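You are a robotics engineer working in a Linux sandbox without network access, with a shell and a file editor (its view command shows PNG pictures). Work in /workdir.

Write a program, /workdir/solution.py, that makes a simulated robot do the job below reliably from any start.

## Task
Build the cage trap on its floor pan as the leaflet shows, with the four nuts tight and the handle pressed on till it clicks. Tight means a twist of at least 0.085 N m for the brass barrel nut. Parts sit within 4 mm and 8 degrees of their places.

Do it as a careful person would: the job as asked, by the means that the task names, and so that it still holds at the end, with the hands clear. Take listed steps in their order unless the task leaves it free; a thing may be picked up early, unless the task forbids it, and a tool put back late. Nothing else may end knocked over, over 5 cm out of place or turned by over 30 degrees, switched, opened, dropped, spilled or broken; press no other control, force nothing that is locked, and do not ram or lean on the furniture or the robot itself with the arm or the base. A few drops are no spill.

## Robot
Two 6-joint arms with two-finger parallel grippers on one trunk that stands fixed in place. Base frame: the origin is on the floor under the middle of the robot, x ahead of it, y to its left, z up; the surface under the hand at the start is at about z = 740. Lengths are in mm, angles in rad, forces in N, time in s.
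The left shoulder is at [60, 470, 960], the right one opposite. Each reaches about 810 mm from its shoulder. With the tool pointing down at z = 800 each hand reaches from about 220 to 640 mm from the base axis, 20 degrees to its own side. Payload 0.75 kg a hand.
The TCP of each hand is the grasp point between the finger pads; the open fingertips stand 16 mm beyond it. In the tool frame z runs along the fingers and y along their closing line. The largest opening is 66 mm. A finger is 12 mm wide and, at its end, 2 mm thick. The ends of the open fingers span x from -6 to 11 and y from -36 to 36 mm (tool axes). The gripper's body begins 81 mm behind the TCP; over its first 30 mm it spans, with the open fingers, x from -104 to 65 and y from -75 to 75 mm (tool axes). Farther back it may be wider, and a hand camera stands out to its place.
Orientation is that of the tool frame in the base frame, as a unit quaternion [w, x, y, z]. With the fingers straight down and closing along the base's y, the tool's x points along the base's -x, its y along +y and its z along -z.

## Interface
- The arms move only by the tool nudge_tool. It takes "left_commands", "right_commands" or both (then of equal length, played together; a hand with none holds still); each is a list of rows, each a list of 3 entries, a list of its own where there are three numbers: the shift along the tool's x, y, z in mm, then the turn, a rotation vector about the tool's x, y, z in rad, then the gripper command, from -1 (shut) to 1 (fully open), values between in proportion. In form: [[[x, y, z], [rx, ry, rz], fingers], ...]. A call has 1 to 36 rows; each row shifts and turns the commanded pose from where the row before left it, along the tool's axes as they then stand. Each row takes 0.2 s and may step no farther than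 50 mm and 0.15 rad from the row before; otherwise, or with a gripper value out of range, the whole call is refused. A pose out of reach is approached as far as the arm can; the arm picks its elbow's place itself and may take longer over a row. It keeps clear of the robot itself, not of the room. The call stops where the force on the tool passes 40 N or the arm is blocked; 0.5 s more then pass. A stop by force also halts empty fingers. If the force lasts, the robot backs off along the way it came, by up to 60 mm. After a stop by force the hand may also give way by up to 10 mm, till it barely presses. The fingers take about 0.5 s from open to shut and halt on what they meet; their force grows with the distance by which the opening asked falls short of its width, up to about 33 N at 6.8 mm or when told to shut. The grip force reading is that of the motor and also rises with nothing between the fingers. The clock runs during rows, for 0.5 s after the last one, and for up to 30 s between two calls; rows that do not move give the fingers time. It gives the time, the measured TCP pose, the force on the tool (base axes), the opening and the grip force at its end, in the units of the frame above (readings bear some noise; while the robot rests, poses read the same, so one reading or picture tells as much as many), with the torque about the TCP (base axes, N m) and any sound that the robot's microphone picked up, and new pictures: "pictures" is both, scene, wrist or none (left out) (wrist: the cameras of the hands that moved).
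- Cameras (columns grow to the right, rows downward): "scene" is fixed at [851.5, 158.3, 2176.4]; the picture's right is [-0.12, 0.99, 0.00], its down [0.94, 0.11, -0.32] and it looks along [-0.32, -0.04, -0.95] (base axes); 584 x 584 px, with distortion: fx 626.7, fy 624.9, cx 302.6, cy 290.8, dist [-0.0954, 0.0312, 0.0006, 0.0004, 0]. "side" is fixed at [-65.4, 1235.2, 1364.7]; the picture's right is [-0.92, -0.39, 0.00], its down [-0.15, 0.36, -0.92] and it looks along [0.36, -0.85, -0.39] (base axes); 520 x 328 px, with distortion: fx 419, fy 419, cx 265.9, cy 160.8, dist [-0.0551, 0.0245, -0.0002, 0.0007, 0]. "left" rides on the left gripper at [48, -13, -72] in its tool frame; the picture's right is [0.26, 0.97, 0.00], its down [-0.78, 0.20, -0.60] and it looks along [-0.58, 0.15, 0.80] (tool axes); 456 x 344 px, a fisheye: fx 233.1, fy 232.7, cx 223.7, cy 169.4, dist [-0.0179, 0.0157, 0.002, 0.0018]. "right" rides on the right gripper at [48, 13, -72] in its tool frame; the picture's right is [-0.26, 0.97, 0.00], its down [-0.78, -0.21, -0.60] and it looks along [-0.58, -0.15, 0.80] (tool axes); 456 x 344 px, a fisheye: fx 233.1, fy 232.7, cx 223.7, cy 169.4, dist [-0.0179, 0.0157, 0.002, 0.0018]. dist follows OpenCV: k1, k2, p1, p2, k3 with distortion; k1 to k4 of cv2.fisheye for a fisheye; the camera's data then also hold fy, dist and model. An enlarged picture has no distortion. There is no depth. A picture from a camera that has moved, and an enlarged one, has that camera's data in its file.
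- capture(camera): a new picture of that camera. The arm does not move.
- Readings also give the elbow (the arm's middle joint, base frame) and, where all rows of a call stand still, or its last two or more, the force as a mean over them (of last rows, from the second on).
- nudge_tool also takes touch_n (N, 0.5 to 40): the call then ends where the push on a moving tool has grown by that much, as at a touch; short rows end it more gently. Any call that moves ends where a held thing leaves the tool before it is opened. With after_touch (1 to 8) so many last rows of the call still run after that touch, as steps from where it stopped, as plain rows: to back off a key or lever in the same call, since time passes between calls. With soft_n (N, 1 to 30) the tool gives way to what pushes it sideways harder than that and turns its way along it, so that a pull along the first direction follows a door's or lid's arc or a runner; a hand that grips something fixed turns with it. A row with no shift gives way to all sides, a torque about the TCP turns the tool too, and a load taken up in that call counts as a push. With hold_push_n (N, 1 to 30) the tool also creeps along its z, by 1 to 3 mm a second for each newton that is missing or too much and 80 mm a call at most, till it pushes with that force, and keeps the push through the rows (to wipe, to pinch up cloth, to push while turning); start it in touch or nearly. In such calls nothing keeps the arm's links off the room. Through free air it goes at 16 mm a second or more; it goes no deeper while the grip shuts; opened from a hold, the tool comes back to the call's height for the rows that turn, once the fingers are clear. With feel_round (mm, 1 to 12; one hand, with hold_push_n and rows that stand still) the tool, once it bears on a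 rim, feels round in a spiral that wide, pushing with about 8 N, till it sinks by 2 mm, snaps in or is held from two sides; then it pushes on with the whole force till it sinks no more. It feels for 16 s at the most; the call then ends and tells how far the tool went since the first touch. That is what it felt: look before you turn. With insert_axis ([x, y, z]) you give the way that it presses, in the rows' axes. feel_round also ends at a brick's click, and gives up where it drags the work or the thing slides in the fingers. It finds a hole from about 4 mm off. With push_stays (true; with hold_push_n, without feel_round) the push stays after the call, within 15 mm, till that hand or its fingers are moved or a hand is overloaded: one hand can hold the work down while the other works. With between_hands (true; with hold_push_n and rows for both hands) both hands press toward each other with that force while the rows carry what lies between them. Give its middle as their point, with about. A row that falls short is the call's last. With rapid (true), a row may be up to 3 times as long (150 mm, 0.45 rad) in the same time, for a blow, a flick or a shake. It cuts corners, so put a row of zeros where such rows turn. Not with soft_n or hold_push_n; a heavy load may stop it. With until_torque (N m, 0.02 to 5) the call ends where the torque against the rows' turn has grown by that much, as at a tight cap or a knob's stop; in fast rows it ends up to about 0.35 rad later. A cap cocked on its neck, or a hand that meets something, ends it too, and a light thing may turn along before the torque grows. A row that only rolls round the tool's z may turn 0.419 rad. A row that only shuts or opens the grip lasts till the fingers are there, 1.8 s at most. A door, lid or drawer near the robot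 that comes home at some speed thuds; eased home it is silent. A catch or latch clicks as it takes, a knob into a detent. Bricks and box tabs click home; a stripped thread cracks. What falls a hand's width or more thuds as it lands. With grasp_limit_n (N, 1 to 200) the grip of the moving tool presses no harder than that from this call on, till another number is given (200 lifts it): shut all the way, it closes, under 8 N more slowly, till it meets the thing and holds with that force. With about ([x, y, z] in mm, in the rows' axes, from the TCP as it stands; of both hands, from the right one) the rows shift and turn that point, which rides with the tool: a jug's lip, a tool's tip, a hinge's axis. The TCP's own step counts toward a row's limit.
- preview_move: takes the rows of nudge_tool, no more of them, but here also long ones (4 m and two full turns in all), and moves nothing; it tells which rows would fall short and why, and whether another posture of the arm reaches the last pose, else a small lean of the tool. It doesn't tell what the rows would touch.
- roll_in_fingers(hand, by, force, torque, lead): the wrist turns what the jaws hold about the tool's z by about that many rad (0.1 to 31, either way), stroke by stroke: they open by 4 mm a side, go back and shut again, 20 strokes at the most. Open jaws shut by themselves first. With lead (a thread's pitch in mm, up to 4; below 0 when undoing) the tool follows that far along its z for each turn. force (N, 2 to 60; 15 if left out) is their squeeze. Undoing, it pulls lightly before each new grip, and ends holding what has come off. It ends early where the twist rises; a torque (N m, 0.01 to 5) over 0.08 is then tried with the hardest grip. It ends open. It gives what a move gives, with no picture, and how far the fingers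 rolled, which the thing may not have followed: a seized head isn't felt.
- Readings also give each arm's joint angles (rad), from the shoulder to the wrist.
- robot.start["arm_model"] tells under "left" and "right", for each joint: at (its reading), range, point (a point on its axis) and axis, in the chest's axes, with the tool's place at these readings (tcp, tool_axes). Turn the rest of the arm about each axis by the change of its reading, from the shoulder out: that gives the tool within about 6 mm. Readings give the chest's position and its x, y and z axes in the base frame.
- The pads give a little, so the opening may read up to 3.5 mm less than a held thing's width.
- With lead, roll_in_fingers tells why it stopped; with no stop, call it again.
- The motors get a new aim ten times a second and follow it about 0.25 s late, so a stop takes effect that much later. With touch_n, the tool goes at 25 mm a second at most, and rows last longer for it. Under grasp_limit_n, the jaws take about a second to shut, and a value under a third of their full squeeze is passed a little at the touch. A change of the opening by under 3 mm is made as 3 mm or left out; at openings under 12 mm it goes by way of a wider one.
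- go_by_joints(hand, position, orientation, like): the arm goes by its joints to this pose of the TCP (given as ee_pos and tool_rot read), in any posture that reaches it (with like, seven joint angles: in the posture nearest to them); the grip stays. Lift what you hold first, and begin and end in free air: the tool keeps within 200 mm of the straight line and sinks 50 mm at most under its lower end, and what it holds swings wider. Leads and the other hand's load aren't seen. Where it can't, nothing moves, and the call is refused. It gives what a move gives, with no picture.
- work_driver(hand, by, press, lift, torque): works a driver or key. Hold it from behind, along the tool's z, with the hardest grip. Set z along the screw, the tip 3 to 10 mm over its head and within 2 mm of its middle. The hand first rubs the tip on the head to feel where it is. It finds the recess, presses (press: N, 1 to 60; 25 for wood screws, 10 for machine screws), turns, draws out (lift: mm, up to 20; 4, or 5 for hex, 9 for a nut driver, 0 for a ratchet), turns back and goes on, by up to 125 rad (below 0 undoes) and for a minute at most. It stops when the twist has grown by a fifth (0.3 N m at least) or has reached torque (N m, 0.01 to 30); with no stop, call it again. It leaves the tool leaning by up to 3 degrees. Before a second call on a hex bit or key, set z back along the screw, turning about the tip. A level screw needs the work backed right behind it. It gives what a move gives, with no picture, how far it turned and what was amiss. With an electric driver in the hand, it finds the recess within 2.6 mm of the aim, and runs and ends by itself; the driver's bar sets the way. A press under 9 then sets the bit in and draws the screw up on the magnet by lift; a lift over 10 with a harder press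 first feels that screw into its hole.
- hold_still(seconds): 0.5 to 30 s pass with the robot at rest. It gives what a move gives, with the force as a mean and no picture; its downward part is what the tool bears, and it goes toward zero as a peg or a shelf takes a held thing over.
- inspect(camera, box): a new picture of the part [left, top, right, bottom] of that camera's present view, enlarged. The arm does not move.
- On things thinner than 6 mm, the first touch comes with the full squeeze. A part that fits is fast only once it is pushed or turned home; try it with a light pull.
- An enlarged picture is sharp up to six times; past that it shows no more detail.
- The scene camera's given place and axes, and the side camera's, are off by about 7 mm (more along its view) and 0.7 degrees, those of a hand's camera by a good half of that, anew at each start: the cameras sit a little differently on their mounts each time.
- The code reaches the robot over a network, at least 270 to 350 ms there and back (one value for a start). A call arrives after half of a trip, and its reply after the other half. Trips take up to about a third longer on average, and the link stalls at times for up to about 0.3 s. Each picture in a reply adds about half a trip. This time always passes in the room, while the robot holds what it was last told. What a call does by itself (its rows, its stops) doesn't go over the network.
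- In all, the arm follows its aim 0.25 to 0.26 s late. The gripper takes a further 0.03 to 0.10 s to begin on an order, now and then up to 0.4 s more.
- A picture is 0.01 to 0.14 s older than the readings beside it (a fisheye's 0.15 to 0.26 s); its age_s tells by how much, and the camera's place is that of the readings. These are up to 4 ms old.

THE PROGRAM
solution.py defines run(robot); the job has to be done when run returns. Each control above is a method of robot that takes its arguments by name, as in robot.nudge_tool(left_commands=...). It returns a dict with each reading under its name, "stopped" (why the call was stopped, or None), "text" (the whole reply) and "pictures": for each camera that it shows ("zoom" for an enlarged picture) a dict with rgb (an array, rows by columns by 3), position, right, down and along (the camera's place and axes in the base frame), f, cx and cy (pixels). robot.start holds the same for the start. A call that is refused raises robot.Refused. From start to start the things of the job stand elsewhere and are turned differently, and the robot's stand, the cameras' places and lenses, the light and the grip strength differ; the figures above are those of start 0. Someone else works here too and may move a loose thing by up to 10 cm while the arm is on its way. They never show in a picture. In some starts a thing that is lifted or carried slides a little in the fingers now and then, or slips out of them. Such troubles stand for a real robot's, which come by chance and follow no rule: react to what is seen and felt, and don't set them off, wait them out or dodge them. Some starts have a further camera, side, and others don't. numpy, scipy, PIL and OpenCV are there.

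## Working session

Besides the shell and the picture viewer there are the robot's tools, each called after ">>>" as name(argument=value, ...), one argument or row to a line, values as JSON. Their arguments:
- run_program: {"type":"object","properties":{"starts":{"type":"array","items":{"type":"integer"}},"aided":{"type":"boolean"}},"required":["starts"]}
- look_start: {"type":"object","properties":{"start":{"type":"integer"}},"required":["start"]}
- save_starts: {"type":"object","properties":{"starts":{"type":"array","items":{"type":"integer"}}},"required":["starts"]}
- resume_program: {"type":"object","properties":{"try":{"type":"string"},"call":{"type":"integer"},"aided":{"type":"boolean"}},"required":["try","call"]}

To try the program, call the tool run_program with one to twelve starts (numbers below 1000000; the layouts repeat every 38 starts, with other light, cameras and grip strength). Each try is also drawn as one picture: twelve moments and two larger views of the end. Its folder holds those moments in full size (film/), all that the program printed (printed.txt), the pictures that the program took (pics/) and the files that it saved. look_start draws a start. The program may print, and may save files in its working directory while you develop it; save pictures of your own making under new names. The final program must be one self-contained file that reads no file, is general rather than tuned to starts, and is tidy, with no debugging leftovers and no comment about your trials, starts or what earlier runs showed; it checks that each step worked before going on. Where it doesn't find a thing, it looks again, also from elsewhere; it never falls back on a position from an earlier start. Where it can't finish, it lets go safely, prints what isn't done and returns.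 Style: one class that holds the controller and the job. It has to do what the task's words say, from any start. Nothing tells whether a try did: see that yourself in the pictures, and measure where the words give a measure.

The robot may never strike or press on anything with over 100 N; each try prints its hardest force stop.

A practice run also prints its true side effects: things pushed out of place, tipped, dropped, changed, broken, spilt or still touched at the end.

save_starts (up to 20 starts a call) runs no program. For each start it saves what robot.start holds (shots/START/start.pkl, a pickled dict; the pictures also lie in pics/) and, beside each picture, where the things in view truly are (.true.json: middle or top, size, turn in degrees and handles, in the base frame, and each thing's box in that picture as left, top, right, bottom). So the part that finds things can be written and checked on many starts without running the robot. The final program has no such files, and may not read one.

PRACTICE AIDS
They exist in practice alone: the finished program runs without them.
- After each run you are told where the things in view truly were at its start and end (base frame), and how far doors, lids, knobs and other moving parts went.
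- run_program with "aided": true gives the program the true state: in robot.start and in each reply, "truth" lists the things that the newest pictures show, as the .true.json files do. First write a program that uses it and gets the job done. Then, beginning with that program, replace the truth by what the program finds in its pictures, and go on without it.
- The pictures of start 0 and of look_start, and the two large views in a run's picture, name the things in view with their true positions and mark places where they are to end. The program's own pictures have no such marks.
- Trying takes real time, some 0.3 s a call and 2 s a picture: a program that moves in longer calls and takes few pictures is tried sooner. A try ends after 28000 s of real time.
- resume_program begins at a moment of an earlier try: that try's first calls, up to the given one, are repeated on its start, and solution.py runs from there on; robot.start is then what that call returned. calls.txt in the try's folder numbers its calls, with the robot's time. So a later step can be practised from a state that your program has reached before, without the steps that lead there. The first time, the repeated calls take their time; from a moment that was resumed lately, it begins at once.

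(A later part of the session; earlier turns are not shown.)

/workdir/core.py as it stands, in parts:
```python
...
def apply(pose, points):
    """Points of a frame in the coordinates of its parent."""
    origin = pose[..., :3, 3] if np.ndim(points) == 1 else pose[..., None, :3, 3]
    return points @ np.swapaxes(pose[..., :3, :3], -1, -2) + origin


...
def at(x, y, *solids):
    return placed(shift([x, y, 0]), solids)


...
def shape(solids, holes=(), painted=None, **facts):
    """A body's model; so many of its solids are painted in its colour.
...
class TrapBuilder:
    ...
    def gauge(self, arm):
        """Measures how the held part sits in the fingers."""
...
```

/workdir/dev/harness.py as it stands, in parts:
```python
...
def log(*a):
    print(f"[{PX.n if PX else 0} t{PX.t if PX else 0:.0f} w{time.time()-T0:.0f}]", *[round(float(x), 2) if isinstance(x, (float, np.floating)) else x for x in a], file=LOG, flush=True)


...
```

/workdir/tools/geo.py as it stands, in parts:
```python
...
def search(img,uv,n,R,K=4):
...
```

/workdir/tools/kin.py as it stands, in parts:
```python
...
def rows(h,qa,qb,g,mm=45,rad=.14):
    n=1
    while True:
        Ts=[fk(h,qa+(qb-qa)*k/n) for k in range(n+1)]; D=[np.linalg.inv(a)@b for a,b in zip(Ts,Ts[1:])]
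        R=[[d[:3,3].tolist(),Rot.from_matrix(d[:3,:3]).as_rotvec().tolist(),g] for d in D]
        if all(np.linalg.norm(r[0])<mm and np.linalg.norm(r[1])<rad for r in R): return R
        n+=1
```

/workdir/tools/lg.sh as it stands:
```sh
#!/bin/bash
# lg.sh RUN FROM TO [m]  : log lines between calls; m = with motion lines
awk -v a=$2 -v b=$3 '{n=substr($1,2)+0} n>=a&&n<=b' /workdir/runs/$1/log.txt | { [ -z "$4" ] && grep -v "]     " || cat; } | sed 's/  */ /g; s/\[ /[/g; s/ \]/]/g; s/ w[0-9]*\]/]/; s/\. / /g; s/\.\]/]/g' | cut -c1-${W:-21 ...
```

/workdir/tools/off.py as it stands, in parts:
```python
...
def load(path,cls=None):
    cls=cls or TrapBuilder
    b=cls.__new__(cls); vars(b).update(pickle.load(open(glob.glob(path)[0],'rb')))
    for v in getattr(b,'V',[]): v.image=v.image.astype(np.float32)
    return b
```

```bash
cd /workdir; for s in 0 15 6 11; do echo == $s; grep -E "\] (own|push|before|relaxed|   seen|RECOVER|SOUND)" runs/018_start$s/log.txt | sed 's/  */ /g; s/\[ /[/g; s/ \]/]/g; s/ w[0-9]*\]/]/; s/\. / /g; s/\.\]/]/g' | sed "s/\['t', 'stopped', 'text', 'pictures'\]//" | cut -c1-230; done
```

```text
== 0
[90 t148] before z [0.13 -0.55 7.74] tip [44.18 -280.33 63.47] F [-1.2 -0.9 0.5] [-0.04 -0.02 -0.01] o 16.8 None ['stopped', 'text', 't', "right joints allow a turn about the tool's z of", 'pictures'] []
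[91 t148] seen [0.15 -0.93 7.81] [-0.02 -0 1]
[92 t150] own 8 z [-0.71 -1.48 6.12] tip [43.39 -281.21 61.86] F [2 1.1 1.1] [0.01 0.06 0.02] o 16.8 None ['stopped', 'text', 't', "right joints allow a turn about the tool's z of", 'pictures'] []
[93 t151] own 14 z [-1.95 -2.29 2.23] tip [42.23 -281.95 57.97] F [1.2 0.2 4.2] [-0.04 0.02 0.02] o 16.8 None ['stopped', 'text', 't', "right joints allow a turn about the tool's z of", 'pictures'] []
[94 t151] seen [-1.8 -2.77 1.86] [-0.02 0 1]
[95 t153] own 20 z [-1.71 -2.08 1.33] tip [42.43 -281.79 57.06] F [-1.7 -1.2 11.2] [-0.01 -0.17 0.01] o 16.8 None ['stopped', 'text', 't', "right joints allow a turn about the tool's z of", 'pictures'] []
[96 t155] own 26 z [-1.51 -1.93 1.02] tip [42.63 -281.66 56.76] F [-2 -0.4 15.9] [0 -0.06 -0.01] o 16.8 None ['stopped', 'text', 't', "right joints allow a turn about the tool's z of", 'pictures'] []
[97 t156] own 32 z [-1.59 -1.72 0.71] tip [42.55 -281.46 56.45] F [-1.2 -0.7 19.6] [-0.1 0.06 0] o 16.8 None ['stopped', 'text', 't', "right joints allow a turn about the tool's z of", 'pictures'] []
[98 t156] seen [-2.13 -2.05 0.7] [-0.01 0 1]
[99 t158] own 40 z [-1.79 -1.99 0.04] tip [42.35 -281.68 55.78] F [-4.9 -2.4 23] [0.17 -0.2 -0.04] o 16.8 None ['stopped', 'text', 't', "right joints allow a turn about the tool's z of", 'heard', 'pictures'] ['heard: snap']
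[100 t159] relaxed z [-1.97 -1.89 0.23] tip [42.18 -281.57 55.96] F [1.2 0.4 2.1] [0.12 -0.2 0.01] o 16.8 None ['stopped', 'text', 't', "right joints allow a turn about the tool's z of", 'pictures'] []
[101 t162] push 15 z [2.36 0.22 -0.04] tip [46 -279.69 55.68] F [-2.3 -1.7 15.2] [-0.17 0.29 0.02] o 16.8 None ['stopped', 'text', 't', "right joints allow a turn about the tool's z of", 'pictures'] []
[102 t162] seen [2.57 -0.41 0.13] [-0.04 0 1]
[103 t166] push 30 z [8.08 3.34 -1.05] tip [51.11 -276.93 54.62] F [-9 -5 30.4] [-0.07 0.38 0.09] o 16.8 None ['stopped', 'text', 't', "right joints allow a turn about the tool's z of", 'pictures'] []
[104 t166] seen [7.69 2.4 -0.06] [-0.04 -0 1]
[108 t171] seen [7.4 2.53 0.31] [-0.04 -0 1]
[113 t179] own 8 z [7.67 3.44 -0.68] tip [45.48 -279.87 68.18] F [-0.9 -0.1 6.6] [0.02 -0.08 0.01] o 0.0 None ['stopped', 'text', 't', "right joints allow a turn about the tool's z of", 'pictures'] []
[114 t181] own 14 z [7.67 3.44 -0.68] tip [45.43 -279.89 68.2] F [0.7 0.5 9.5] [0.02 -0.1 0.01] o 0.0 None ['stopped', 'text', 't', "right joints allow a turn about the tool's z of", 'pictures'] []
[115 t181] seen [7.27 2.4 0.28] [-0.04 -0 1]
[116 t183] own 20 z [7.67 3.44 -0.68] tip [45.44 -279.98 68.2] F [2.9 1.6 10.9] [0.02 0.01 0.03] o 0.0 None ['stopped', 'text', 't', "right joints allow a turn about the tool's z of", 'pictures'] []
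[117 t184] own 26 z [7.67 3.44 -0.68] tip [45.46 -279.97 68.08] F [3.2 0.8 16.3] [-0.07 0.05 0.01] o 0.0 None ['stopped', 'text', 't', "right joints allow a turn about the tool's z of", 'pictures'] []
[118 t186] own 32 z [7.67 3.44 -0.68] tip [45.43 -280.02 68.02] F [3 2.1 18.2] [0.02 0.12 -0.01] o 0.0 None ['stopped', 'text', 't', "right joints allow a turn about the tool's z of", 'pictures'] []
[119 t186] seen [7.12 2.37 0.24] [-0.04 -0 1]
[120 t187] own 40 z [7.67 3.44 -0.68] tip [45.58 -279.98 67.91] F [2.3 0.2 25.1] [-0.08 0.15 0.02] o 0.0 None ['stopped', 'text', 't', "right joints allow a turn about the tool's z of", 'pictures'] []
[121 t188] relaxed z [7.67 3.44 -0.68] tip [45.33 -279.79 68.3] F [-1.2 -0.3 0.8] [0.01 0.03 -0.02] o 0.0 None ['stopped', 'text', 't', "right joints allow a turn about the tool's z of", 'pictures'] []
[123 t190] seen [7.07 2.41 0.35] [-0.04 -0 1]
== 15
[98 t169] before z [0.99 0.02 6.44] tip [45.75 -280.32 60.04] F [0.1 -0.7 0.8] [-0.02 0.05 0.02] o 16.7 None ['stopped', 'text', 't', "right joints allow a turn about the tool's z of", 'pictures'] []
[99 t169] seen [0.33 -0.63 6.07] [-0.02 0.02 1]
[100 t172] push 15 z [4.72 2.46 1.15] tip [49.21 -278.18 54.74] F [-3.6 -2.7 15.3] [-0.05 0.12 0.04] o 16.7 None ['stopped', 'text', 't', "right joints allow a turn about the tool's z of", 'pictures'] []
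[101 t172] seen [3.83 1.47 0.87] [-0.04 0.01 1]
[102 t176] push 30 z [10.17 5.56 -0.79] tip [54.2 -275.44 52.77] F [-10.3 -6.8 33.8] [0.07 0.52 0.14] o 16.9 None ['stopped', 'text', 't', "right joints allow a turn about the tool's z of", 'heard', 'pictures'] ['heard: snap']
[103 t176] seen [7.98 4.25 -0.1] [-0.04 0.01 1]
[105 t179] own 8 z [2.35 0.98 -0.43] tip [47.02 -279.52 53.18] F [3.5 1.9 6.2] [0.29 -0.24 -0.1] o 16.7 None ['stopped', 'text', 't', "right joints allow a turn about the tool's z of", 'pictures'] []
[106 t181] own 14 z [2.13 0.85 -0.45] tip [46.82 -279.63 53.15] F [5.9 2.6 10.3] [0.28 0.02 0] o 16.7 None ['stopped', 'text', 't', "right joints allow a turn about the tool's z of", 'pictures'] []
[107 t181] seen [0.89 0.26 0.09] [-0.03 0.01 1]
[108 t183] own 20 z [1.54 0.66 -0.43] tip [46.27 -279.79 53.18] F [5.8 3.2 12.3] [0.23 -0.05 0.01] o 16.7 None ['stopped', 'text', 't', "right joints allow a turn about the tool's z of", 'pictures'] []
[109 t184] own 26 z [1.54 0.63 -0.43] tip [46.26 -279.79 53.17] F [4.9 3 15.2] [0.39 0.23 0.1] o 16.7 None ['stopped', 'text', 't', "right joints allow a turn about the tool's z of", 'pictures'] []
[110 t186] own 32 z [1.39 0.43 -0.54] tip [46.11 -279.98 53.07] F [5.1 2.7 18.3] [0.29 0.08 0.01] o 16.7 None ['stopped', 'text', 't', "right joints allow a turn about the tool's z of", 'pictures'] []
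[111 t186] seen [0.56 -0.25 -0.33] [-0.02 0.01 1]
[112 t188] own 40 z [1.37 0.38 -0.54] tip [46.09 -280 53.06] F [3.3 2.1 22.6] [0.47 -0.05 -0.03] o 16.7 None ['stopped', 'text', 't', "right joints allow a turn about the tool's z of", 'pictures'] []
[113 t189] relaxed z [1.27 0.48 -0.22] tip [45.99 -279.91 53.38] F [2.9 1.1 2] [0.08 0.08 0.02] o 16.7 None ['stopped', 'text', 't', "right joints allow a turn about the tool's z of", 'pictures'] []
[116 t192] seen [0.65 -0.36 -0.05] [-0.03 0 1]
[122 t202] own 8 z [1.27 0.48 -0.22] tip [45.79 -280.37 67.69] F [1 0.1 9.3] [-0.07 0.14 0.05] o 0.0 None ['stopped', 'text', 't', "right joints allow a turn about the tool's z of", 'pictures'] []
[123 t203] own 14 z [1.27 0.48 -0.22] tip [45.7 -280.4 67.78] F [-1.6 0.1 7.4] [0.04 0.03 -0.01] o 0.0 None ['stopped', 'text', 't', "right joints allow a turn about the tool's z of", 'pictures'] []
[124 t203] seen [0.37 -0.37 -0.02] [-0.03 0 1]
[125 t205] own 20 z [1.27 0.48 -0.22] tip [45.7 -280.41 67.68] F [0.2 -0.7 11.5] [0.07 -0.02 0] o 0.0 None ['stopped', 'text', 't', "right joints allow a turn about the tool's z of", 'pictures'] []
[126 t207] own 26 z [1.27 0.48 -0.22] tip [45.7 -280.4 67.61] F [-0.5 0.4 16.5] [0.05 0 -0.03] o 0.0 None ['stopped', 'text', 't', "right joints allow a turn about the tool's z of", 'pictures'] []
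[127 t208] own 32 z [1.27 0.48 -0.22] tip [45.92 -280.31 67.48] F [1.5 0.6 21.4] [-0.04 0.2 -0.02] o 0.0 None ['stopped', 'text', 't', "right joints allow a turn about the tool's z of", 'pictures'] []
[128 t208] seen [0.64 -0.32 -0.14] [-0.03 0 1]
[129 t210] own 40 z [1.27 0.48 -0.22] tip [45.86 -280.39 67.37] F [1.5 0.7 24.6] [0.02 0.18 0.01] o 0.0 None ['stopped', 'text', 't', "right joints allow a turn about the tool's z of", 'pictures'] []
[130 t211] relaxed z [1.27 0.48 -0.22] tip [45.66 -280.38 67.88] F [1.7 2.3 2.4] [0.07 -0.01 -0.1] o 0.0 None ['stopped', 'text', 't', "right joints allow a turn about the tool's z of", 'pictures'] []
[132 t213] seen [0.82 -0.3 0.02] [-0.03 0.01 1]
== 6
[121 t202] before z [1.6 -2.97 7.94] tip [46.84 -280.63 65.87] F [-2.2 -1.5 4.6] [0 0.02 0.03] o 16.8 None ['stopped', 'text', 't', "right joints allow a turn about the tool's z of", 'pictures'] []
[122 t202] seen [1.26 -3.1 7.74] [0 -0.04 1]
[123 t204] own 8 z [0.28 -3.75 3.5] tip [45.41 -281.01 61.39] F [1 0 1.3] [0.05 0.03 0.03] o 16.8 None ['stopped', 'text', 't', "right joints allow a turn about the tool's z of", 'pictures'] []
[124 t205] own 14 z [-1.55 -3.97 -1.19] tip [43.8 -281.08 56.68] F [-2.6 -0.8 7.4] [-0.15 -0.02 -0.08] o 16.8 None ['stopped', 'text', 't', "right joints allow a turn about the tool's z of", 'pictures'] []
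[125 t205] seen [-1.81 -4.25 -1.24] [0 -0.02 1]
[126 t207] own 20 z [-1 -3.35 -2.5] tip [44.36 -280.61 55.39] F [-4.5 -2.2 15.4] [-0.08 0.05 0.04] o 16.8 None ['stopped', 'text', 't', "right joints allow a turn about the tool's z of", 'pictures'] []
[127 t209] own 26 z [-0.78 -3.11 -2.97] tip [44.61 -280.41 54.93] F [-3.7 -1.3 17.8] [0.08 0.11 0.08] o 16.8 None ['stopped', 'text', 't', "right joints allow a turn about the tool's z of", 'pictures'] []
[128 t210] own 32 z [-0.9 -3.36 -3.49] tip [44.43 -280.59 54.4] F [-6.9 -3.5 23.8] [0.05 0.09 -0.08] o 16.8 None ['stopped', 'text', 't', "right joints allow a turn about the tool's z of", 'heard', 'pictures'] ['heard: snap']
[129 t210] seen [-1.13 -4.35 -3.73] [0 0.01 1]
[130 t212] own 40 z [-0.89 -3.36 -3.5] tip [44.52 -280.57 54.38] F [-8.6 -3.2 27.2] [0.22 0.06 -0.15] o 16.8 None ['stopped', 'text', 't', "right joints allow a turn about the tool's z of", 'pictures'] []
[131 t213] relaxed z [-1.09 -3.19 -3.45] tip [44.29 -280.42 54.43] F [-0.1 0.7 0.5] [-0.05 -0.17 -0.17] o 16.8 None ['stopped', 'text', 't', "right joints allow a turn about the tool's z of", 'pictures'] []
[132 t217] push 15 z [3.63 -0.93 -3.86] tip [48.84 -278.77 54.08] F [-6.7 -2.8 14.9] [-0.07 0.24 0.1] o 16.8 None ['stopped', 'text', 't', "right joints allow a turn about the tool's z of", 'pictures'] []
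[133 t217] seen [3.5 -2.63 -3.52] [-0.02 0.01 1]
[134 t220] push 30 z [10.66 2.23 -4.26] tip [55.53 -276.34 53.73] F [-13.5 -5.5 30.9] [-0.02 0.43 0.08] o 16.9 None ['stopped', 'text', 't', "right joints allow a turn about the tool's z of", 'pictures'] []
[135 t220] seen [10.95 0.46 -4.27] [-0.03 -0.01 1]
[139 t226] seen [10.22 -0.25 -3.59] [-0.03 0.01 1]
[148 t240] own 8 z [10.68 2.47 -4.03] tip [45.68 -279.24 68.12] F [1.4 1.1 6.6] [0.03 -0.03 -0.05] o 0.0 None ['stopped', 'text', 't', "right joints allow a turn about the tool's z of", 'pictures'] []
[149 t241] own 14 z [10.68 2.47 -4.03] tip [45.7 -279.33 68.06] F [4.4 2 11.4] [-0.01 0.1 0] o 0.0 None ['stopped', 'text', 't', "right joints allow a turn about the tool's z of", 'pictures'] []
[150 t241] seen [10.67 0.5 -3.98] [-0.03 -0 1]
[151 t243] own 20 z [10.68 2.47 -4.03] tip [45.77 -279.33 68.15] F [-3.8 -1.5 12.7] [0.09 -0.02 0.02] o 0.0 None ['stopped', 'text', 't', "right joints allow a turn about the tool's z of", 'pictures'] []
[152 t245] own 26 z [10.68 2.47 -4.03] tip [45.71 -279.31 68.05] F [2.3 1.6 17.7] [0 0.1 -0.02] o 0.0 None ['stopped', 'text', 't', "right joints allow a turn about the tool's z of", 'pictures'] []
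[153 t246] own 32 z [10.68 2.47 -4.03] tip [45.7 -279.31 68.06] F [1 0.4 20.7] [-0.03 0.09 0.01] o 0.0 None ['stopped', 'text', 't', "right joints allow a turn about the tool's z of", 'pictures'] []
[154 t246] seen [10.75 0.48 -4.01] [-0.03 -0 1]
[155 t248] own 40 z [10.68 2.47 -4.03] tip [45.76 -279.32 67.94] F [2 0.4 27.5] [-0.05 0.11 0.01] o 0.0 None ['stopped', 'text', 't', "right joints allow a turn about the tool's z of", 'pictures'] []
[156 t249] relaxed z [10.68 2.47 -4.03] tip [45.56 -279.36 68.13] F [5.1 2.4 5] [-0.02 0.12 0.03] o 0.0 None ['stopped', 'text', 't', "right joints allow a turn about the tool's z of", 'pictures'] []
[158 t251] seen [10.48 0.09 -3.83] [-0.03 0.01 1]
== 11
[93 t149] before z [-0.13 -0.54 5.51] tip [43.95 -280.59 58.92] F [1.6 0.9 0.6] [0.04 0 0.01] o 16.8 None ['stopped', 'text', 't', "right joints allow a turn about the tool's z of", 'pictures'] []
[94 t149] seen [-1.33 -0.79 4.39] [-0.03 -0 1]
[95 t153] push 15 z [2.81 0.92 1.17] tip [46.58 -279.29 54.56] F [-4.4 -1.7 13.9] [-0.07 0.05 0.03] o 16.8 None ['stopped', 'text', 't', "right joints allow a turn about the tool's z of", 'pictures'] []
[96 t153] seen [0.75 0.89 0.74] [-0.01 -0.01 1]
[97 t157] push 30 z [8.34 4.04 -0.46] tip [51.62 -276.59 52.91] F [-8.3 -4.5 32.4] [0 0.33 0.04] o 16.8 None ['stopped', 'text', 't', "right joints allow a turn about the tool's z of", 'heard', 'pictures'] ['heard: snap']
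[98 t157] seen [7.21 5.37 1.01] [-0.07 -0.01 1]
[100 t160] own 8 z [0.59 -0.11 -0.75] tip [44.57 -280.25 52.65] F [-1.7 -0.7 1.5] [0.27 -0.08 -0.05] o 16.8 None ['stopped', 'text', 't', "right joints allow a turn about the tool's z of", 'pictures'] []
[101 t161] own 14 z [0.07 -0.61 -0.77] tip [44.1 -280.69 52.63] F [1.3 0.5 8.4] [0.2 -0.06 0.01] o 16.8 None ['stopped', 'text', 't', "right joints allow a turn about the tool's z of", 'pictures'] []
[102 t161] seen [-1.57 -0.98 -0.77] [-0 -0 1]
[103 t164] own 20 z [0.07 -0.61 -0.77] tip [44.1 -280.69 52.63] F [-0.7 0.4 12.1] [0.14 -0.09 -0.01] o 16.8 None ['stopped', 'text', 't', "right joints allow a turn about the tool's z of", 'pictures'] []
[104 t165] own 26 z [0.15 -0.74 -0.68] tip [44.2 -280.78 52.72] F [0.8 0.6 16.1] [0.15 -0.07 0] o 16.8 None ['stopped', 'text', 't', "right joints allow a turn about the tool's z of", 'pictures'] []
[105 t166] own 32 z [0.22 -0.72 -0.67] tip [44.24 -280.78 52.73] F [-2.5 -1.8 19.1] [0.14 -0.29 -0.02] o 16.8 None ['stopped', 'text', 't', "right joints allow a turn about the tool's z of", 'pictures'] []
[106 t166] seen [-1.54 -1.15 -1.03] [0 -0 1]
[107 t168] own 40 z [0.08 -0.72 -0.49] tip [44.1 -280.77 52.92] F [1.6 0.9 24.4] [0.1 -0.05 0.01] o 16.8 None ['stopped', 'text', 't', "right joints allow a turn about the tool's z of", 'pictures'] []
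[108 t170] relaxed z [-0.18 -0.63 0.18] tip [43.9 -280.64 53.59] F [2.6 1.1 -3.2] [-0.01 0.04 -0.01] o 16.8 None ['stopped', 'text', 't', "right joints allow a turn about the tool's z of", 'pictures'] []
[111 t173] seen [-1.21 -0.27 0.04] [-0.01 -0 1]
[117 t183] own 8 z [-0.18 -0.63 0.18] tip [45.06 -280.29 67.5] F [3.8 1.9 9.6] [-0.03 0.11 0.01] o 0.0 None ['stopped', 'text', 't', "right joints allow a turn about the tool's z of", 'pictures'] []
[118 t184] own 14 z [-0.18 -0.63 0.18] tip [45.08 -280.28 67.68] F [-2.1 -1.2 7] [0.1 -0.04 -0.04] o 0.0 None ['stopped', 'text', 't', "right joints allow a turn about the tool's z of", 'pictures'] []
[119 t184] seen [-1.09 -0.77 -0.05] [-0.01 0 1]
[120 t186] own 20 z [-0.18 -0.63 0.18] tip [45 -280.28 67.68] F [-0.6 0.5 10.7] [0.01 0.03 0] o 0.0 None ['stopped', 'text', 't', "right joints allow a turn about the tool's z of", 'pictures'] []
[121 t188] own 26 z [-0.18 -0.63 0.18] tip [45.09 -280.39 67.61] F [3.2 1.4 17.9] [-0.01 0.15 0.03] o 0.0 None ['stopped', 'text', 't', "right joints allow a turn about the tool's z of", 'pictures'] []
[122 t189] own 32 z [-0.18 -0.63 0.18] tip [45.15 -280.42 67.61] F [-0.6 0.1 21.4] [0.01 0.06 0.01] o 0.0 None ['stopped', 'text', 't', "right joints allow a turn about the tool's z of", 'pictures'] []
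[123 t189] seen [-0.8 -0.99 -0.64] [-0.01 0 1]
[124 t191] own 40 z [-0.18 -0.63 0.18] tip [45.19 -280.5 67.59] F [-0.2 0.1 28.2] [-0.01 0.09 0.01] o 0.0 None ['stopped', 'text', 't', "right joints allow a turn about the tool's z of", 'pictures'] []
[125 t192] relaxed z [-0.18 -0.63 0.18] tip [44.98 -280.18 67.49] F [4.5 0.4 2.7] [-0.04 0.12 0.01] o 0.0 None ['stopped', 'text', 't', "right joints allow a turn about the tool's z of", 'pictures'] []
[127 t194] seen [-1.11 -0.62 -0.39] [-0.01 -0 1]
```

```bash
cd /workdir
cat > /tmp/st.py <<'E'
import re,glob,numpy as np
np.set_printoptions(precision=2,suppress=True,linewidth=200)
for f in sorted(glob.glob('/workdir/runs/017_*/log.txt')):
    last={}; rows=[]
    for l in open(f):
        m=re.match(r'\[.*?\]\s+([lr]) (\S+) (\d+) at \[(.*?)\] miss \[(.*?)\] F \[(.*?)\]',l)
        if not m: continue
        a,who=m[1],m[2]; at=np.array(m[4].split(),float); miss=np.array(m[5].split(),float)[:3]
        sh=np.array([-410,410 if a=='l' else -530]); r=at[:2]-sh; d=np.linalg.norm(r); r/=d
        mm=np.array([miss[:2]@r, miss[1]*r[0]-miss[0]*r[1], miss[2]])
        if who.startswith('settle') and a in last and abs(mm).max()<7: rows.append(np.r_[d,last[a],mm])
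        last[a]=mm
    R=np.array(rows)
    for lo,hi in ((0,520),(520,600),(600,900)):
        S=R[(R[:,0]>lo)&(R[:,0]<=hi)]
        if len(S)>3: print(f[-22:-8],lo,len(S),'rms0',np.sqrt((S[:,1:4]**2).mean(0)),'rms1',np.sqrt((S[:,4:]**2).mean(0)),'slope',(S[:,1:4]*S[:,4:]).sum(0)/(S[:,1:4]**2).sum(0))
E
python3 /tmp/st.py; ls runs/011*/ | head -20; ls tools
```

```text
uns/017_start0 0 4 rms0 [1.24 3.24 2.  ] rms1 [1.3  3.06 1.95] slope [1.04 0.94 0.97]
ns/017_start15 0 19 rms0 [1.08 2.05 2.06] rms1 [0.93 1.7  0.93] slope [ 0.14  0.51 -0.27]
ns/017_start15 520 46 rms0 [1.18 1.15 2.03] rms1 [1.08 0.84 1.67] slope [ 0.13 -0.22 -0.22]
ns/017_start15 600 41 rms0 [1.58 0.94 3.07] rms1 [1.44 0.82 2.93] slope [0.44 0.2  0.37]
uns/017_start6 0 10 rms0 [1.02 1.02 2.14] rms1 [0.81 0.94 2.03] slope [ 0.41 -0.02  0.36]
uns/017_start6 520 44 rms0 [2.01 0.87 2.99] rms1 [1.65 0.71 2.87] slope [0.59 0.   0.3 ]
uns/017_start6 600 25 rms0 [1.18 1.5  3.38] rms1 [1.23 1.16 3.22] slope [-0.18 -0.5  -0.38]
calls.txt
film
film.png
log.txt
pics
printed.txt
replies.txt
solution.py
w.pkl
__pycache__
build.py
calan.py
calan2.py
calfit.py
ed.py
geo.py
kin.py
lg.sh
meas.py
mock.py
mont.py
off.py
ortho.py
rect.py
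t_find.py
t_plan.py
t_reach.py
t_reg.py
```

```bash
cd /workdir && cat > /tmp/st2.py <<'E'
import re,glob,numpy as np
for f in ['/workdir/runs/017_start15/log.txt','/workdir/runs/017_start6/log.txt']:
    seq=[]
    for l in open(f):
        m=re.match(r'\[(\d+).*?\]\s+([lr]) (\S+) (\d+) at \[(.*?)\] miss \[(.*?)\] F \[(.*?)\]',l)
        if not m: continue
        n,a,who=m[1],m[2],m[3]; at=np.array(m[5].split(),float); miss=np.array(m[6].split(),float)[:3]
        sh=np.array([-410,410 if a=='l' else -530]); r=at[:2]-sh; d=np.linalg.norm(r); r/=d
        s='(%.1f %.1f %.1f)'%(miss[:2]@r, miss[1]*r[0]-miss[0]*r[1], miss[2])
        if who.startswith('settle'): seq.append(s); w=who
        else:
            if len(seq)>3: print(n,a,w[7:14],int(d0),' '.join(seq))
            seq=[s]
        d0=d
E
python3 /tmp/st2.py
```

```text
114 l offer<p 525 (-1.6 1.7 -0.6) (0.4 -1.6 -1.2) (-1.1 1.4 -0.1) (0.6 -0.9 2.5) (1.0 -0.3 -0.5)
163 l take 560 (-1.9 0.9 -0.9) (-0.3 -0.3 -2.7) (0.1 0.0 1.8) (-0.6 0.3 -0.9)
370 r offer<p 674 (0.0 -2.1 -1.9) (-0.4 -1.4 -1.6) (-0.6 -0.6 0.5) (-0.1 0.4 -5.5) (-0.8 0.3 -2.8)
387 l take 617 (-1.4 -0.4 -1.5) (1.7 0.4 2.9) (1.9 -0.2 0.7) (-0.7 0.2 0.0)
456 r offer<p 623 (-1.2 -0.4 -2.2) (1.0 -0.2 0.2) (0.7 -0.2 1.9) (-1.7 0.6 -2.2) (-1.4 0.6 -1.5)
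470 r tighten 624 (-0.6 0.0 -2.1) (-0.4 -0.3 -2.4) (-0.8 -0.2 -4.5) (-2.1 0.1 -1.6) (-0.3 -0.0 1.3)
486 r tighten 624 (-2.1 -1.4 -3.0) (-2.2 -0.3 -4.7) (-0.9 -0.3 -2.8) (0.3 1.8 1.7) (-0.1 0.9 -0.4)
502 r tighten 626 (-2.6 -1.7 -3.1) (-3.0 -0.6 -5.6) (-3.0 1.1 -4.6) (2.4 0.5 6.4) (1.6 0.1 -0.5)
518 r tighten 622 (-2.3 -1.0 -4.2) (-2.5 -0.5 -5.3) (-2.5 -0.1 -6.9) (-1.6 0.1 -1.2) (-1.7 2.4 -3.6)
544 r wring<t 624 (-1.3 -1.3 -1.9) (-1.0 -1.0 -1.8) (-1.9 2.0 -3.5) (0.5 1.0 0.8) (-0.3 0.1 0.2)
579 r take 388 (1.6 3.9 1.2) (1.5 3.7 0.9) (1.6 3.3 0.9) (1.4 3.3 0.8) (1.2 3.4 0.9)
627 l wring<t 468 (0.8 -2.5 3.4) (-0.7 0.5 -1.0) (-1.1 0.8 0.1) (1.0 -0.1 -0.3)
667 r offer<p 552 (2.2 0.6 2.7) (-0.9 0.1 -1.8) (-1.0 0.1 -1.5) (0.6 -0.1 1.6)
704 r tighten 552 (-1.0 -2.3 1.6) (-2.5 -0.3 -1.4) (-0.5 1.2 -1.8) (0.4 -0.3 0.6)
715 r wring<t 551 (-1.3 -1.1 1.9) (-3.1 -1.3 -0.9) (-2.0 -0.8 -3.6) (0.5 1.2 2.0) (-0.1 -0.2 -1.3)
795 l offer<p 565 (-0.1 -2.5 0.3) (-0.2 -1.1 -1.1) (1.2 0.8 2.2) (-1.8 -0.1 -1.7) (-1.0 0.6 -3.1)
815 l offer<p 565 (-0.9 -0.4 0.2) (-0.5 -0.6 -0.8) (0.9 0.0 3.1) (-0.8 0.7 -0.4) (-0.7 0.3 -2.6)
870 l offer<p 566 (-0.7 -2.2 -0.4) (-1.5 0.5 -2.2) (1.1 -0.9 1.3) (0.9 0.4 2.8) (0.1 -0.1 -0.5)
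890 l offer<p 566 (-0.4 -1.0 2.9) (1.6 1.1 1.8) (-1.3 0.7 -3.1) (-1.0 -2.3 0.5) (-0.0 1.3 -1.2)
185 r offer<p 628 (-0.3 -0.4 -3.7) (-0.6 -0.0 -6.5) (-0.2 0.6 3.7) (0.0 -0.4 -1.7)
232 l offer<p 471 (-0.4 -1.1 -1.7) (-0.1 0.8 1.8) (1.0 1.2 0.0) (1.6 0.9 -0.0) (0.1 -1.0 0.2)
352 r offer<p 642 (1.3 2.2 -2.4) (-0.2 -3.4 2.1) (-0.4 2.8 -0.2) (-1.0 -0.7 -4.6) (1.2 -0.5 1.6)
372 r offer<p 638 (1.0 -3.6 4.2) (-0.9 0.8 -2.1) (-1.8 0.9 -3.6) (0.6 -1.1 2.8) (-1.2 0.3 -3.8)
400 l offer<p 594 (-0.7 -0.2 6.8) (-0.6 -1.2 -6.0) (0.7 -1.1 -3.2) (0.8 1.2 2.7) (0.7 0.8 4.5)
461 l offer<p 513 (1.0 0.3 -4.3) (1.6 -0.7 -0.2) (0.7 -0.3 1.2) (0.0 1.7 3.9) (-0.0 0.2 4.4)
504 l offer<p 558 (-0.4 -0.5 1.5) (0.3 0.7 0.8) (-0.5 0.2 -3.3) (-0.2 0.2 -3.6) (0.7 0.1 1.9)
551 l tighten 554 (3.8 -0.7 2.0) (3.3 -0.5 2.4) (3.0 1.3 5.0) (3.5 0.3 6.2) (3.1 0.6 6.2)
567 l tighten 549 (3.4 -0.6 2.6) (0.7 -0.4 1.9) (-1.5 1.0 -1.4) (1.3 -0.1 1.9) (-1.2 -0.4 -1.2)
583 l tighten 549 (3.7 -0.1 3.2) (2.6 0.2 -0.4) (3.5 0.5 5.3) (1.9 0.3 4.3) (-1.8 0.2 -1.4)
600 l wring<t 550 (3.6 -0.4 0.7) (1.7 0.3 -0.4) (2.7 0.9 5.3) (2.0 -0.5 2.1) (-0.3 0.3 -0.4)
618 l wring<t 551 (2.9 1.9 3.1) (2.5 -0.9 1.8) (1.0 -0.9 3.1) (0.2 -0.6 -0.3)
630 l tighten 550 (2.0 1.4 -0.6) (2.9 -0.2 2.0) (2.0 0.0 2.8) (-1.5 0.7 -2.2) (-0.5 0.2 0.6)
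641 l wring<t 551 (2.0 -0.7 0.7) (0.4 -0.4 1.3) (1.8 1.3 2.9) (0.7 0.7 2.3) (0.2 -0.5 -0.4)
669 r offer<p 624 (0.1 1.0 -1.7) (1.6 -0.9 2.3) (-1.9 0.3 -0.4) (-1.3 -0.7 -1.7) (0.1 1.1 -0.2)
749 r tighten 626 (-1.3 -0.1 -2.9) (1.2 0.5 5.5) (-2.1 0.3 -1.6) (2.5 2.0 4.2) (1.8 -1.5 0.3)
805 r tighten 626 (-0.4 -1.4 1.5) (-0.9 0.2 -3.8) (-0.2 0.1 -2.8) (1.0 0.6 6.4) (1.8 -0.3 -2.9)
```

```bash
cd /workdir && cat tools/off.py tools/mock.py tools/build.py; ls runs/017_start0/pics | sed -n '100,112p'; ls runs/017_start0/state; W=170 tools/lg.sh 017_start0 118 150
```

```text
import sys,pickle,glob,json
sys.path.insert(0,'/workdir')
import core
from core import *
np.set_printoptions(precision=2,suppress=True,linewidth=200)
OFF={0:(0,0),1:(50,50),2:(100,-150),3:(50,-150),4:(0,50),5:(100,-100),6:(50,0),7:(0,-50),8:(0,-50),9:(50,-100),10:(50,-100),11:(50,0),12:(150,0),13:(100,-50),14:(50,-50),15:(0,0),16:(50,-50),17:(50,-50),18:(100,0),19:(50,-150)}
SURV=[1,2,3,4,5,7,10,12,14,16,18,19]
def truth(s):
    o=np.array([470+OFF[s][0],60+OFF[s][1],758.])
    return [dict(t,kit=np.array(t['centre'])-o) for t in json.load(open(f'/workdir/shots/{s}/pics/000_scene.true.json'))['things']]
def load(path,cls=None):
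    cls=cls or TrapBuilder
    b=cls.__new__(cls); vars(b).update(pickle.load(open(glob.glob(path)[0],'rb')))
    for v in getattr(b,'V',[]): v.image=v.image.astype(np.float32)
    return b
"""Kinematic mock: planner, routing and reach on given layouts (no physics, no pictures)."""
from off import *
import time,traceback,os
VERB=os.environ.get('V')
class Robot:
    class Refused(Exception): pass
    def __init__(s):
        s.q={'left':np.array([.8,-.25,1.85,0,1.5,0]),'right':np.array([-.8,-.25,1.85,0,1.5,0])}; s.cmd={k:chain(v)[-1] for k,v in s.q.items()}; s.open={'left':66,'right':66}; s.t=0; s.n=0; s.width=0; s.pics=0
        s.start=s.reply(); s.start['pictures']={k:dict(position=[0,0,0],right=[1,0,0],down=[0,1,0],along=[0,0,1]) for k in('scene','left','right')}
    def reply(s):
        r=dict(stopped=None,text='click',t=s.t)
        for k,q in s.q.items():
            sd=1 if k=='left' else -1; T=shift([60,470*sd,960])@chain(q)[-1]
            r[k+'_ee_pos']=T[:3,3]; r[k+'_tool_rot']=np.roll(Rotation.from_matrix(T[:3,:3]).as_quat(),1); r[k+'_joint angles']=np.insert(q*[-sd,1,1,-sd,1,-sd],2,0); r[k+'_opening']=s.open[k]
            r[k+'_ft_force']=r[k+'_wrist_torque']=[0,0,0]; r[k+'_finger_force']=30
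        return r
    def nudge_tool(s,left_commands=None,right_commands=None,rapid=False,**kw):
        for k,rows in(('left',left_commands),('right',right_commands)):
            for d,w,g in rows or []:
                assert norm(d)<=50*(1+2*rapid) and norm(w)<=.15*(1+2*rapid) and abs(g)<=1 and len(rows)<=36,(d,w,g)
                s.cmd[k]=s.cmd[k]@motion(np.r_[d,w]); c=unchain(s.cmd[k]); tq=gravity_torque(c,0.02); c=c+SAG*tq; f=STICTION+STICTION_GAIN*abs(tq)
                assert abs(c-s.q[k]).max()<1.0,(c,s.q[k])
                s.q[k]=np.clip(s.q[k],c-f,c+f); o=max((g+1)*33,s.width-1) if g>-1 or s.open[k]>s.width else s.open[k]
                if g==-1 and 'grasp_limit_n' not in kw: o=s.open[k]
                s.t+=.2+.4*(o!=s.open[k] and not any(d)); s.open[k]=o
        s.t+=.85; s.n+=1; return s.reply()
class B(TrapBuilder):
    def observe(self,part,cams,*a): self.robot.pics+=len(cams); self.robot.t+=.5*len(cams); return True
    def shut(self,arm,width,sq): self.robot.width=width; super().shut(arm,width,sq)
    def survey(self,c): raise RuntimeError('survey')
    def next_move(self,seat):
        if seat is not getattr(self,'cur',None):
            self.trace+=', ' if getattr(self,'cur',None) and self.cur.shape is seat.shape else ' |'+seat.shape.name.split()[-1][:4]; self.cur=seat
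        t=time.process_time(); m=super().next_move(seat); self.tplan+=time.process_time()-t; part=m.part
        self.trace+=f" {m.arm.name[0].upper()}{'' if m.place.seat else 'air' if m.place.aloft else 'down'}{m.place.drop or ''}{'~%.2f/%.1f'%(norm(between(m.hold.pose,m.hold.approach.pose)[3:]),m.hold.approach.room) if m.hold.approach else ''}"+('' if part.shape is seat.shape else f'[{part.shape.name}]')
        if VERB: print('   plan',part.shape.name,m.arm.name,'cost %.1f'%m.cost,'cpu %.1f'%(time.process_time()-t),'pinch',apply(m.hold.pose,PINCH),'z',(part.pose@m.hold.pose)[:3,2],'->',m.place.pose[:3,3],(m.place.pose@m.hold.pose)[:3,2],self.solve(m.arm,m.place.pose@m.hold.pose))
        return m
    def route(self,*a,**k):
        t=time.process_time(); r=super().route(*a,**k); self.troute+=time.process_time()-t; return r
    tplan=troute=0
    def tighten(self,part,rod):
        part.pose=rise(NUT_SEAT+8-apply(part.pose,part.shape.middle)[2])@part.pose; super().tighten(part,rod)
    def wring(self,*a): super().wring(*a); return True
    def best_stroke(self,seat):
        r=super().best_stroke(seat); self.trace+=f" ({r[0].name[0]}{np.ptp(r[2]):.1f}/{np.degrees(np.arccos(-r[1].pose[2,2])):.0f})"; return r
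    def recover(self):
        e=f' ERR[{sys.exc_info()[1]}]'.replace('there is no way to bring the ','no way ').replace(' to its place','')
        if 'no way' in e and not self.trace.rstrip('+').endswith(e) and os.environ.get('WHY'): why(self,next(s for s in self.seats if not s.done))
        self.trace+='+' if self.trace.rstrip('+').endswith(e) else e
        if VERB: traceback.print_exc()
        if os.environ.get('DUMP'):
            tb=sys.exc_info()[2]
            while tb.tb_next: tb=tb.tb_next
            pickle.dump((self,dict(tb.tb_frame.f_locals)),open(os.environ['DUMP'],'wb')); sys.exit()
        super().recover()
def room(b,arm,form,place,hold,play,solids):
    solids=solids+placed(place.pose,form.solids*(not form.hollow))
    q=b.solve(arm,b.stations(place.pose@hold.pose,b.lift(place))); pts,g=b.hand_points(arm,hold.width+play); out=[]
    for i,qq in enumerate(q):
        P=apply(b.tool(arm,qq),pts); d=distance(solids,P)-g; k=d.argmin(); out.append((round(float(d[k]),1),i,pts[k],P[k]))
    return round(float(min(b.clearance(arm,q,solids,hold.width+play,limit=1).min(),100*b.leeway(q).min())),1),min(out,key=lambda o:o[0]),round(float(b.leeway(q).min()),2)
def why(b,seat):
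    form=seat.shape; part=b.spares(form)[0]; solids=b.kit_solids(part)+b.scenery
    print('WHY',form.name,part.pose[:3,3],'z',part.pose[:3,2],'y',part.pose[:3,1])
    for pl,lean in((part,LEAN),(b.goals(seat)[len(form.drops)-1],form.lean)):
        e=b.efforts(form,[pl],form.grasps,lean); rs=[(room(b,b.arms[a],form,pl,form.grasps[g],7,solids),int(a),(pl.pose@form.grasps[g].pose)[:3,2],apply(form.grasps[g].pose,PINCH)) for a,_,g in ranked(e)]
        print('   reachable',len(rs),'min shortfall',[shortfall(inv(a.base)@pl.pose@np.array([g.pose for g in form.grasps])).min().round() for a in b.arms])
        for r in sorted(rs,key=lambda r:-r[0][0])[:2]: print('     ',r)
def loose_for(s,b,rng):
    L=pickle.load(open('/workdir/v/loose2.pkl','rb'))
    if s in (1,2,4,7,10,14,16,19): return L[s]
    out=[]
    if s<20:
        for t in truth(s):
            for n in('nut','bait cup'):
                if t['name'].endswith(n): out.append((n,shift([*t['kit'][:2],float(ground(t['kit']))])))
    return out
def trial(s,off=None):
    rng=np.random.default_rng(s); r=Robot(); b=B(r); dx,dy=off or OFF[s%20]; to_kit=shift([-470.-dx,-60-dy,-758]); b.scenery=ROOM+placed(to_kit,STAND); b.trace=''
    st=load('/workdir/runs/014_start1/state/*cal.pkl')
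    for a,o in zip(b.arms,st.arms):
        a.base=to_kit@a.nominal_base@motion(rng.normal(0,[6,6,6,.005,.005,.005])); a.zero=rng.normal(0,[.015,.008,.01,.045,.03,.05]); a.mount=o.nominal_mount
    L=loose_for(s,b,rng)
    for p in b.parts:
        k=next((k for k,(n,_) in enumerate(L) if n==p.shape.name),None)
        if p.pose is None and k is not None: p.pose=L.pop(k)[1]
    for p in b.parts:
        while p.pose is None:
            far=rng.random()<.2 and p.shape.name!='nut'
            xy=[rng.uniform(85,150),rng.uniform(-150,150)] if far else [rng.uniform(-225,-30),rng.uniform(-430,60)]
            rests=p.shape.rests; edge=ground(np.array(xy))<0
            R=turn(Z,rng.uniform(0,7))@(np.eye(4) if not edge or rng.random()<.4 else turn(Y,rng.choice([-1,1])*np.pi/2) if p.shape.name!='bait cup' else np.eye(4))
            T=shift([*xy,0])@R@shift(-p.shape.paint.mean(0)); P=apply(T,p.shape.skin)
            if len(set(ground(apply(T,p.shape.paint))))>1: continue
            T=rise((ground(P)-P[:,2]).max())@T
            if apply(T,p.shape.skin)[:,2].min()<ground(np.array(xy))+1 and distance(b.kit_solids()[1:]+ROOM[1:],apply(T,p.shape.skin)).min()>14: p.pose=T
    t0=time.time(); ok=True
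    for a in b.arms: b.note(r.reply()); a.command=a.joints; b.park(a)
    while True:
        try: b.assemble(); break
        except RuntimeError as e:
            ok=False; b.trace+=f' FAIL[{e}]'; seat=next(s for s in b.seats if not s.done)
            p=seat.part or next((a.held for a in b.arms if a.held),None) or b.spares(seat.shape)[0]; p.pose=seat.pose; seat.part=p; seat.done=True
            for a in b.arms: a.held=None; b.loosen(a,66)
    print(s,(dx,dy),'OK' if ok else 'FAILED',f'sim {r.t:.0f} calls {r.n} pics {r.pics} cpu {time.time()-t0:.0f} plan {b.tplan:.0f} route {b.troute:.0f}',b.trace,flush=True)
if __name__=='__main__':
    for a in sys.argv[1:]:
        v=[int(x) for x in a.split(',')]; trial(v[0],v[1:] or None)
import glob,sys,os
os.chdir('/workdir')
src=''.join(open(f).read() for f in sorted(glob.glob('src/[a-z]_*.py')))
open('core.py','w').write(src)
if len(sys.argv)>1:
    if sys.argv[1]=='final': open('solution.py','w').write(src)
    else: open('solution.py','w').write(src+'\n\n'+open('dev/harness.py').read()+'\n\n'+open(f'dev/{sys.argv[2]}.py').read())
084_zoom.png
085_zoom.json
085_zoom.png
086_zoom.json
086_zoom.png
087_zoom.json
087_zoom.png
088_zoom.json
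088_zoom.png
090_zoom.json
090_zoom.png
091_zoom.json
091_zoom.png
0091_treadle.pkl
0109_cup.pkl
[118 t186] observe <genexpr> bait guard False match 0.39 0.42 514 step [0 0 0 0 0 0] at [-1.14 52.19 61.97] true [-7 52 46]
[122 t186] observe <genexpr> bait guard True match 0.48 0.48 748 step [11.81 3.75 -5.21 -8.08 3.04 38.14] at [10.67 55.95 56.76] true [-7 53 45]
[131 t200] observe <genexpr> bait guard True match 0.45 0.41 416 step [-0.07 0.35 1.3 0.64 14.82 -6.35] at [6.12 53.55 54.21] true [-11 51 42]
[135 t206] observe <genexpr> bait guard True match 0.49 0.63 435 step [5.42 0.37 2 23.04 11.71 -6.77] at [10.33 53.95 56.94] true [-12 51 42]
[139 t212] observe <genexpr> bait guard True match 0.45 0.46 537 step [0.12 -0.18 -1.45 13.06 12.29 -9.44] at [6.02 54.51 56.86] true [-16 51 44]
[143 t218] observe <genexpr> bait guard True match 0.45 0.45 603 step [0.06 -0.62 0.15 2.38 8.46 -12.69] at [6.04 54.88 56.81] true [-16 51 44]
[147 t224] observe <genexpr> bait guard True match 0.42 0.42 607 step [0.58 -0.9 -0.27 -2.59 12.08 -1.72] at [5.5 54.14 56.75] true [-17 51 44]
```

```bash
cd /workdir && cat runs/017_start0/pics/118_zoom.json | head -c 700; echo; cat > tools/mk_gauge.py <<'E'
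"""Rebuilds gauge observations of run 017 for offline tests."""
from off import *
import re
out=[]
for s in (0,6,7,15):
    d=f'/workdir/runs/017_start{s}'; states=sorted(glob.glob(d+'/state/*.pkl')); seen=set(); arm=None
    for l in open(d+'/log.txt'):
        if m:=re.search(r'PLAN .* (left|right) pinch',l): arm=m[1]; air='air' in l
        m=re.match(r'\[(\d+) .*observe <genexpr> (.*?) (True|False) match.* at \[(.*?)\] true (.*)',l)
        if not m: continue
        n=int(m[1]); st=[f for f in states if int(f.split('/')[-1][:4])<n]
        if not st or st[-1] in seen: continue
        b=load(st[-1]); seat=next(x for x in b.seats if not x.done); at=np.array(m[4].split(),float)
        if seat.shape.name!=m[2] or norm((at-apply(seat.pose,seat.shape.middle))[:2])>8: continue
        seen.add(st[-1]); pics=[]
        for k in (n-1,n):
            j=json.load(open(f'{d}/pics/{k:03d}_zoom.json')); j['rgb']=cv2.imread(f'{d}/pics/{k:03d}_zoom.png')[:,:,::-1].copy(); pics.append(j)
        out.append(dict(state=st[-1],arm=arm,pics=pics,at=at,name=m[2],tag=f'{s}:{n}'))
pickle.dump(out,open('/workdir/v/gauge.pkl','wb')); print(len(out),[o['name'] for o in out])
E
cd tools && OMP_NUM_THREADS=1 python3 mk_gauge.py
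```

```text
cat: runs/017_start0/pics/118_zoom.json: No such file or directory
Traceback (most recent call last):
  File "/workdir/tools/mk_gauge.py", line 17, in <module>
    j=json.load(open(f'{d}/pics/{k:03d}_zoom.json')); j['rgb']=cv2.imread(f'{d}/pics/{k:03d}_zoom.png')[:,:,::-1].copy(); pics.append(j)
                ~~~~^^^^^^^^^^^^^^^^^^^^^^^^^^^^^^^
FileNotFoundError: [Errno 2] No such file or directory: '/workdir/runs/017_start0/pics/099_zoom.json'
```

```bash
cd /workdir && ls runs/017_start0/pics | tail -5; ls runs/017_start15/pics | wc -l; ls runs/017_start15/pics | tail -4;  ls runs/017_start0/dbg | sed -n '28,40p'; df -h /workdir | tail -1; du -sh runs
```

```text
179_zoom.png
183_zoom.json
183_zoom.png
184_zoom.json
184_zoom.png
498
953_zoom.json
953_zoom.png
954_zoom.json
954_zoom.png
0111_028_take.jpg
0118_029_<genexpr>.jpg
0122_030_<genexpr>.jpg
0131_031_<genexpr>.jpg
0135_032_<genexpr>.jpg
0139_033_<genexpr>.jpg
0143_034_<genexpr>.jpg
0147_035_<genexpr>.jpg
0151_036_<genexpr>.jpg
0155_037_<genexpr>.jpg
/dev/vda        252G  4.1G   78G   6% /
2.4G	runs
```

```bash
cd /workdir && ls runs/017_start0/pics | grep png | tr '\n' ' ' | sed 's/_zoom.png//g'; echo; grep inspect runs/017_start0/replies.txt | cut -d' ' -f1 | tr '\n' ' '; echo; grep inspect runs/017_start0/replies.txt | tail -1; cat runs/017_start0/pics/184_zoom.json
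```

```text
000_left.png 000_right.png 000_scene.png 000_side.png 004 007 009 012 014 017 019 022 024 027 031 034 037 040 042 045 047 049 052 055 056 057 058 059 060 061 062 063 064 066 067 068 069 070 071 072 073 075 076 077 078 079 080 081 082 084 085 086 087 088 090 091 094 102 103 110 111 114 121 122 131 132 134 141 142 143 144 145 146 156 157 160 161 165 166 169 170 174 175 178 179 183 184 
3 5 7 9 11 13 15 17 19 21 24 26 28 30 32 34 36 38 40 42 43 44 45 46 47 48 49 50 51 52 53 54 55 56 57 58 59 60 61 62 63 64 65 66 67 68 69 70 71 72 73 74 76 83 84 90 91 93 99 100 108 109 111 117 118 119 120 121 122 130 131 134 135 138 139 142 143 146 147 150 151 154 155 
155 inspect t=236.4 5.29 times; it has an f, cx and cy of its own
{"position": [474.2, -287.5, 923.0], "right": [-0.7043, 0.2429, 0.6672], "down": [0.6536, -0.1449, 0.7428], "along": [0.2771, 0.9592, -0.0567], "f": 1233.4, "cx": 143.8, "cy": 607.3, "age_s": 0.24}
```

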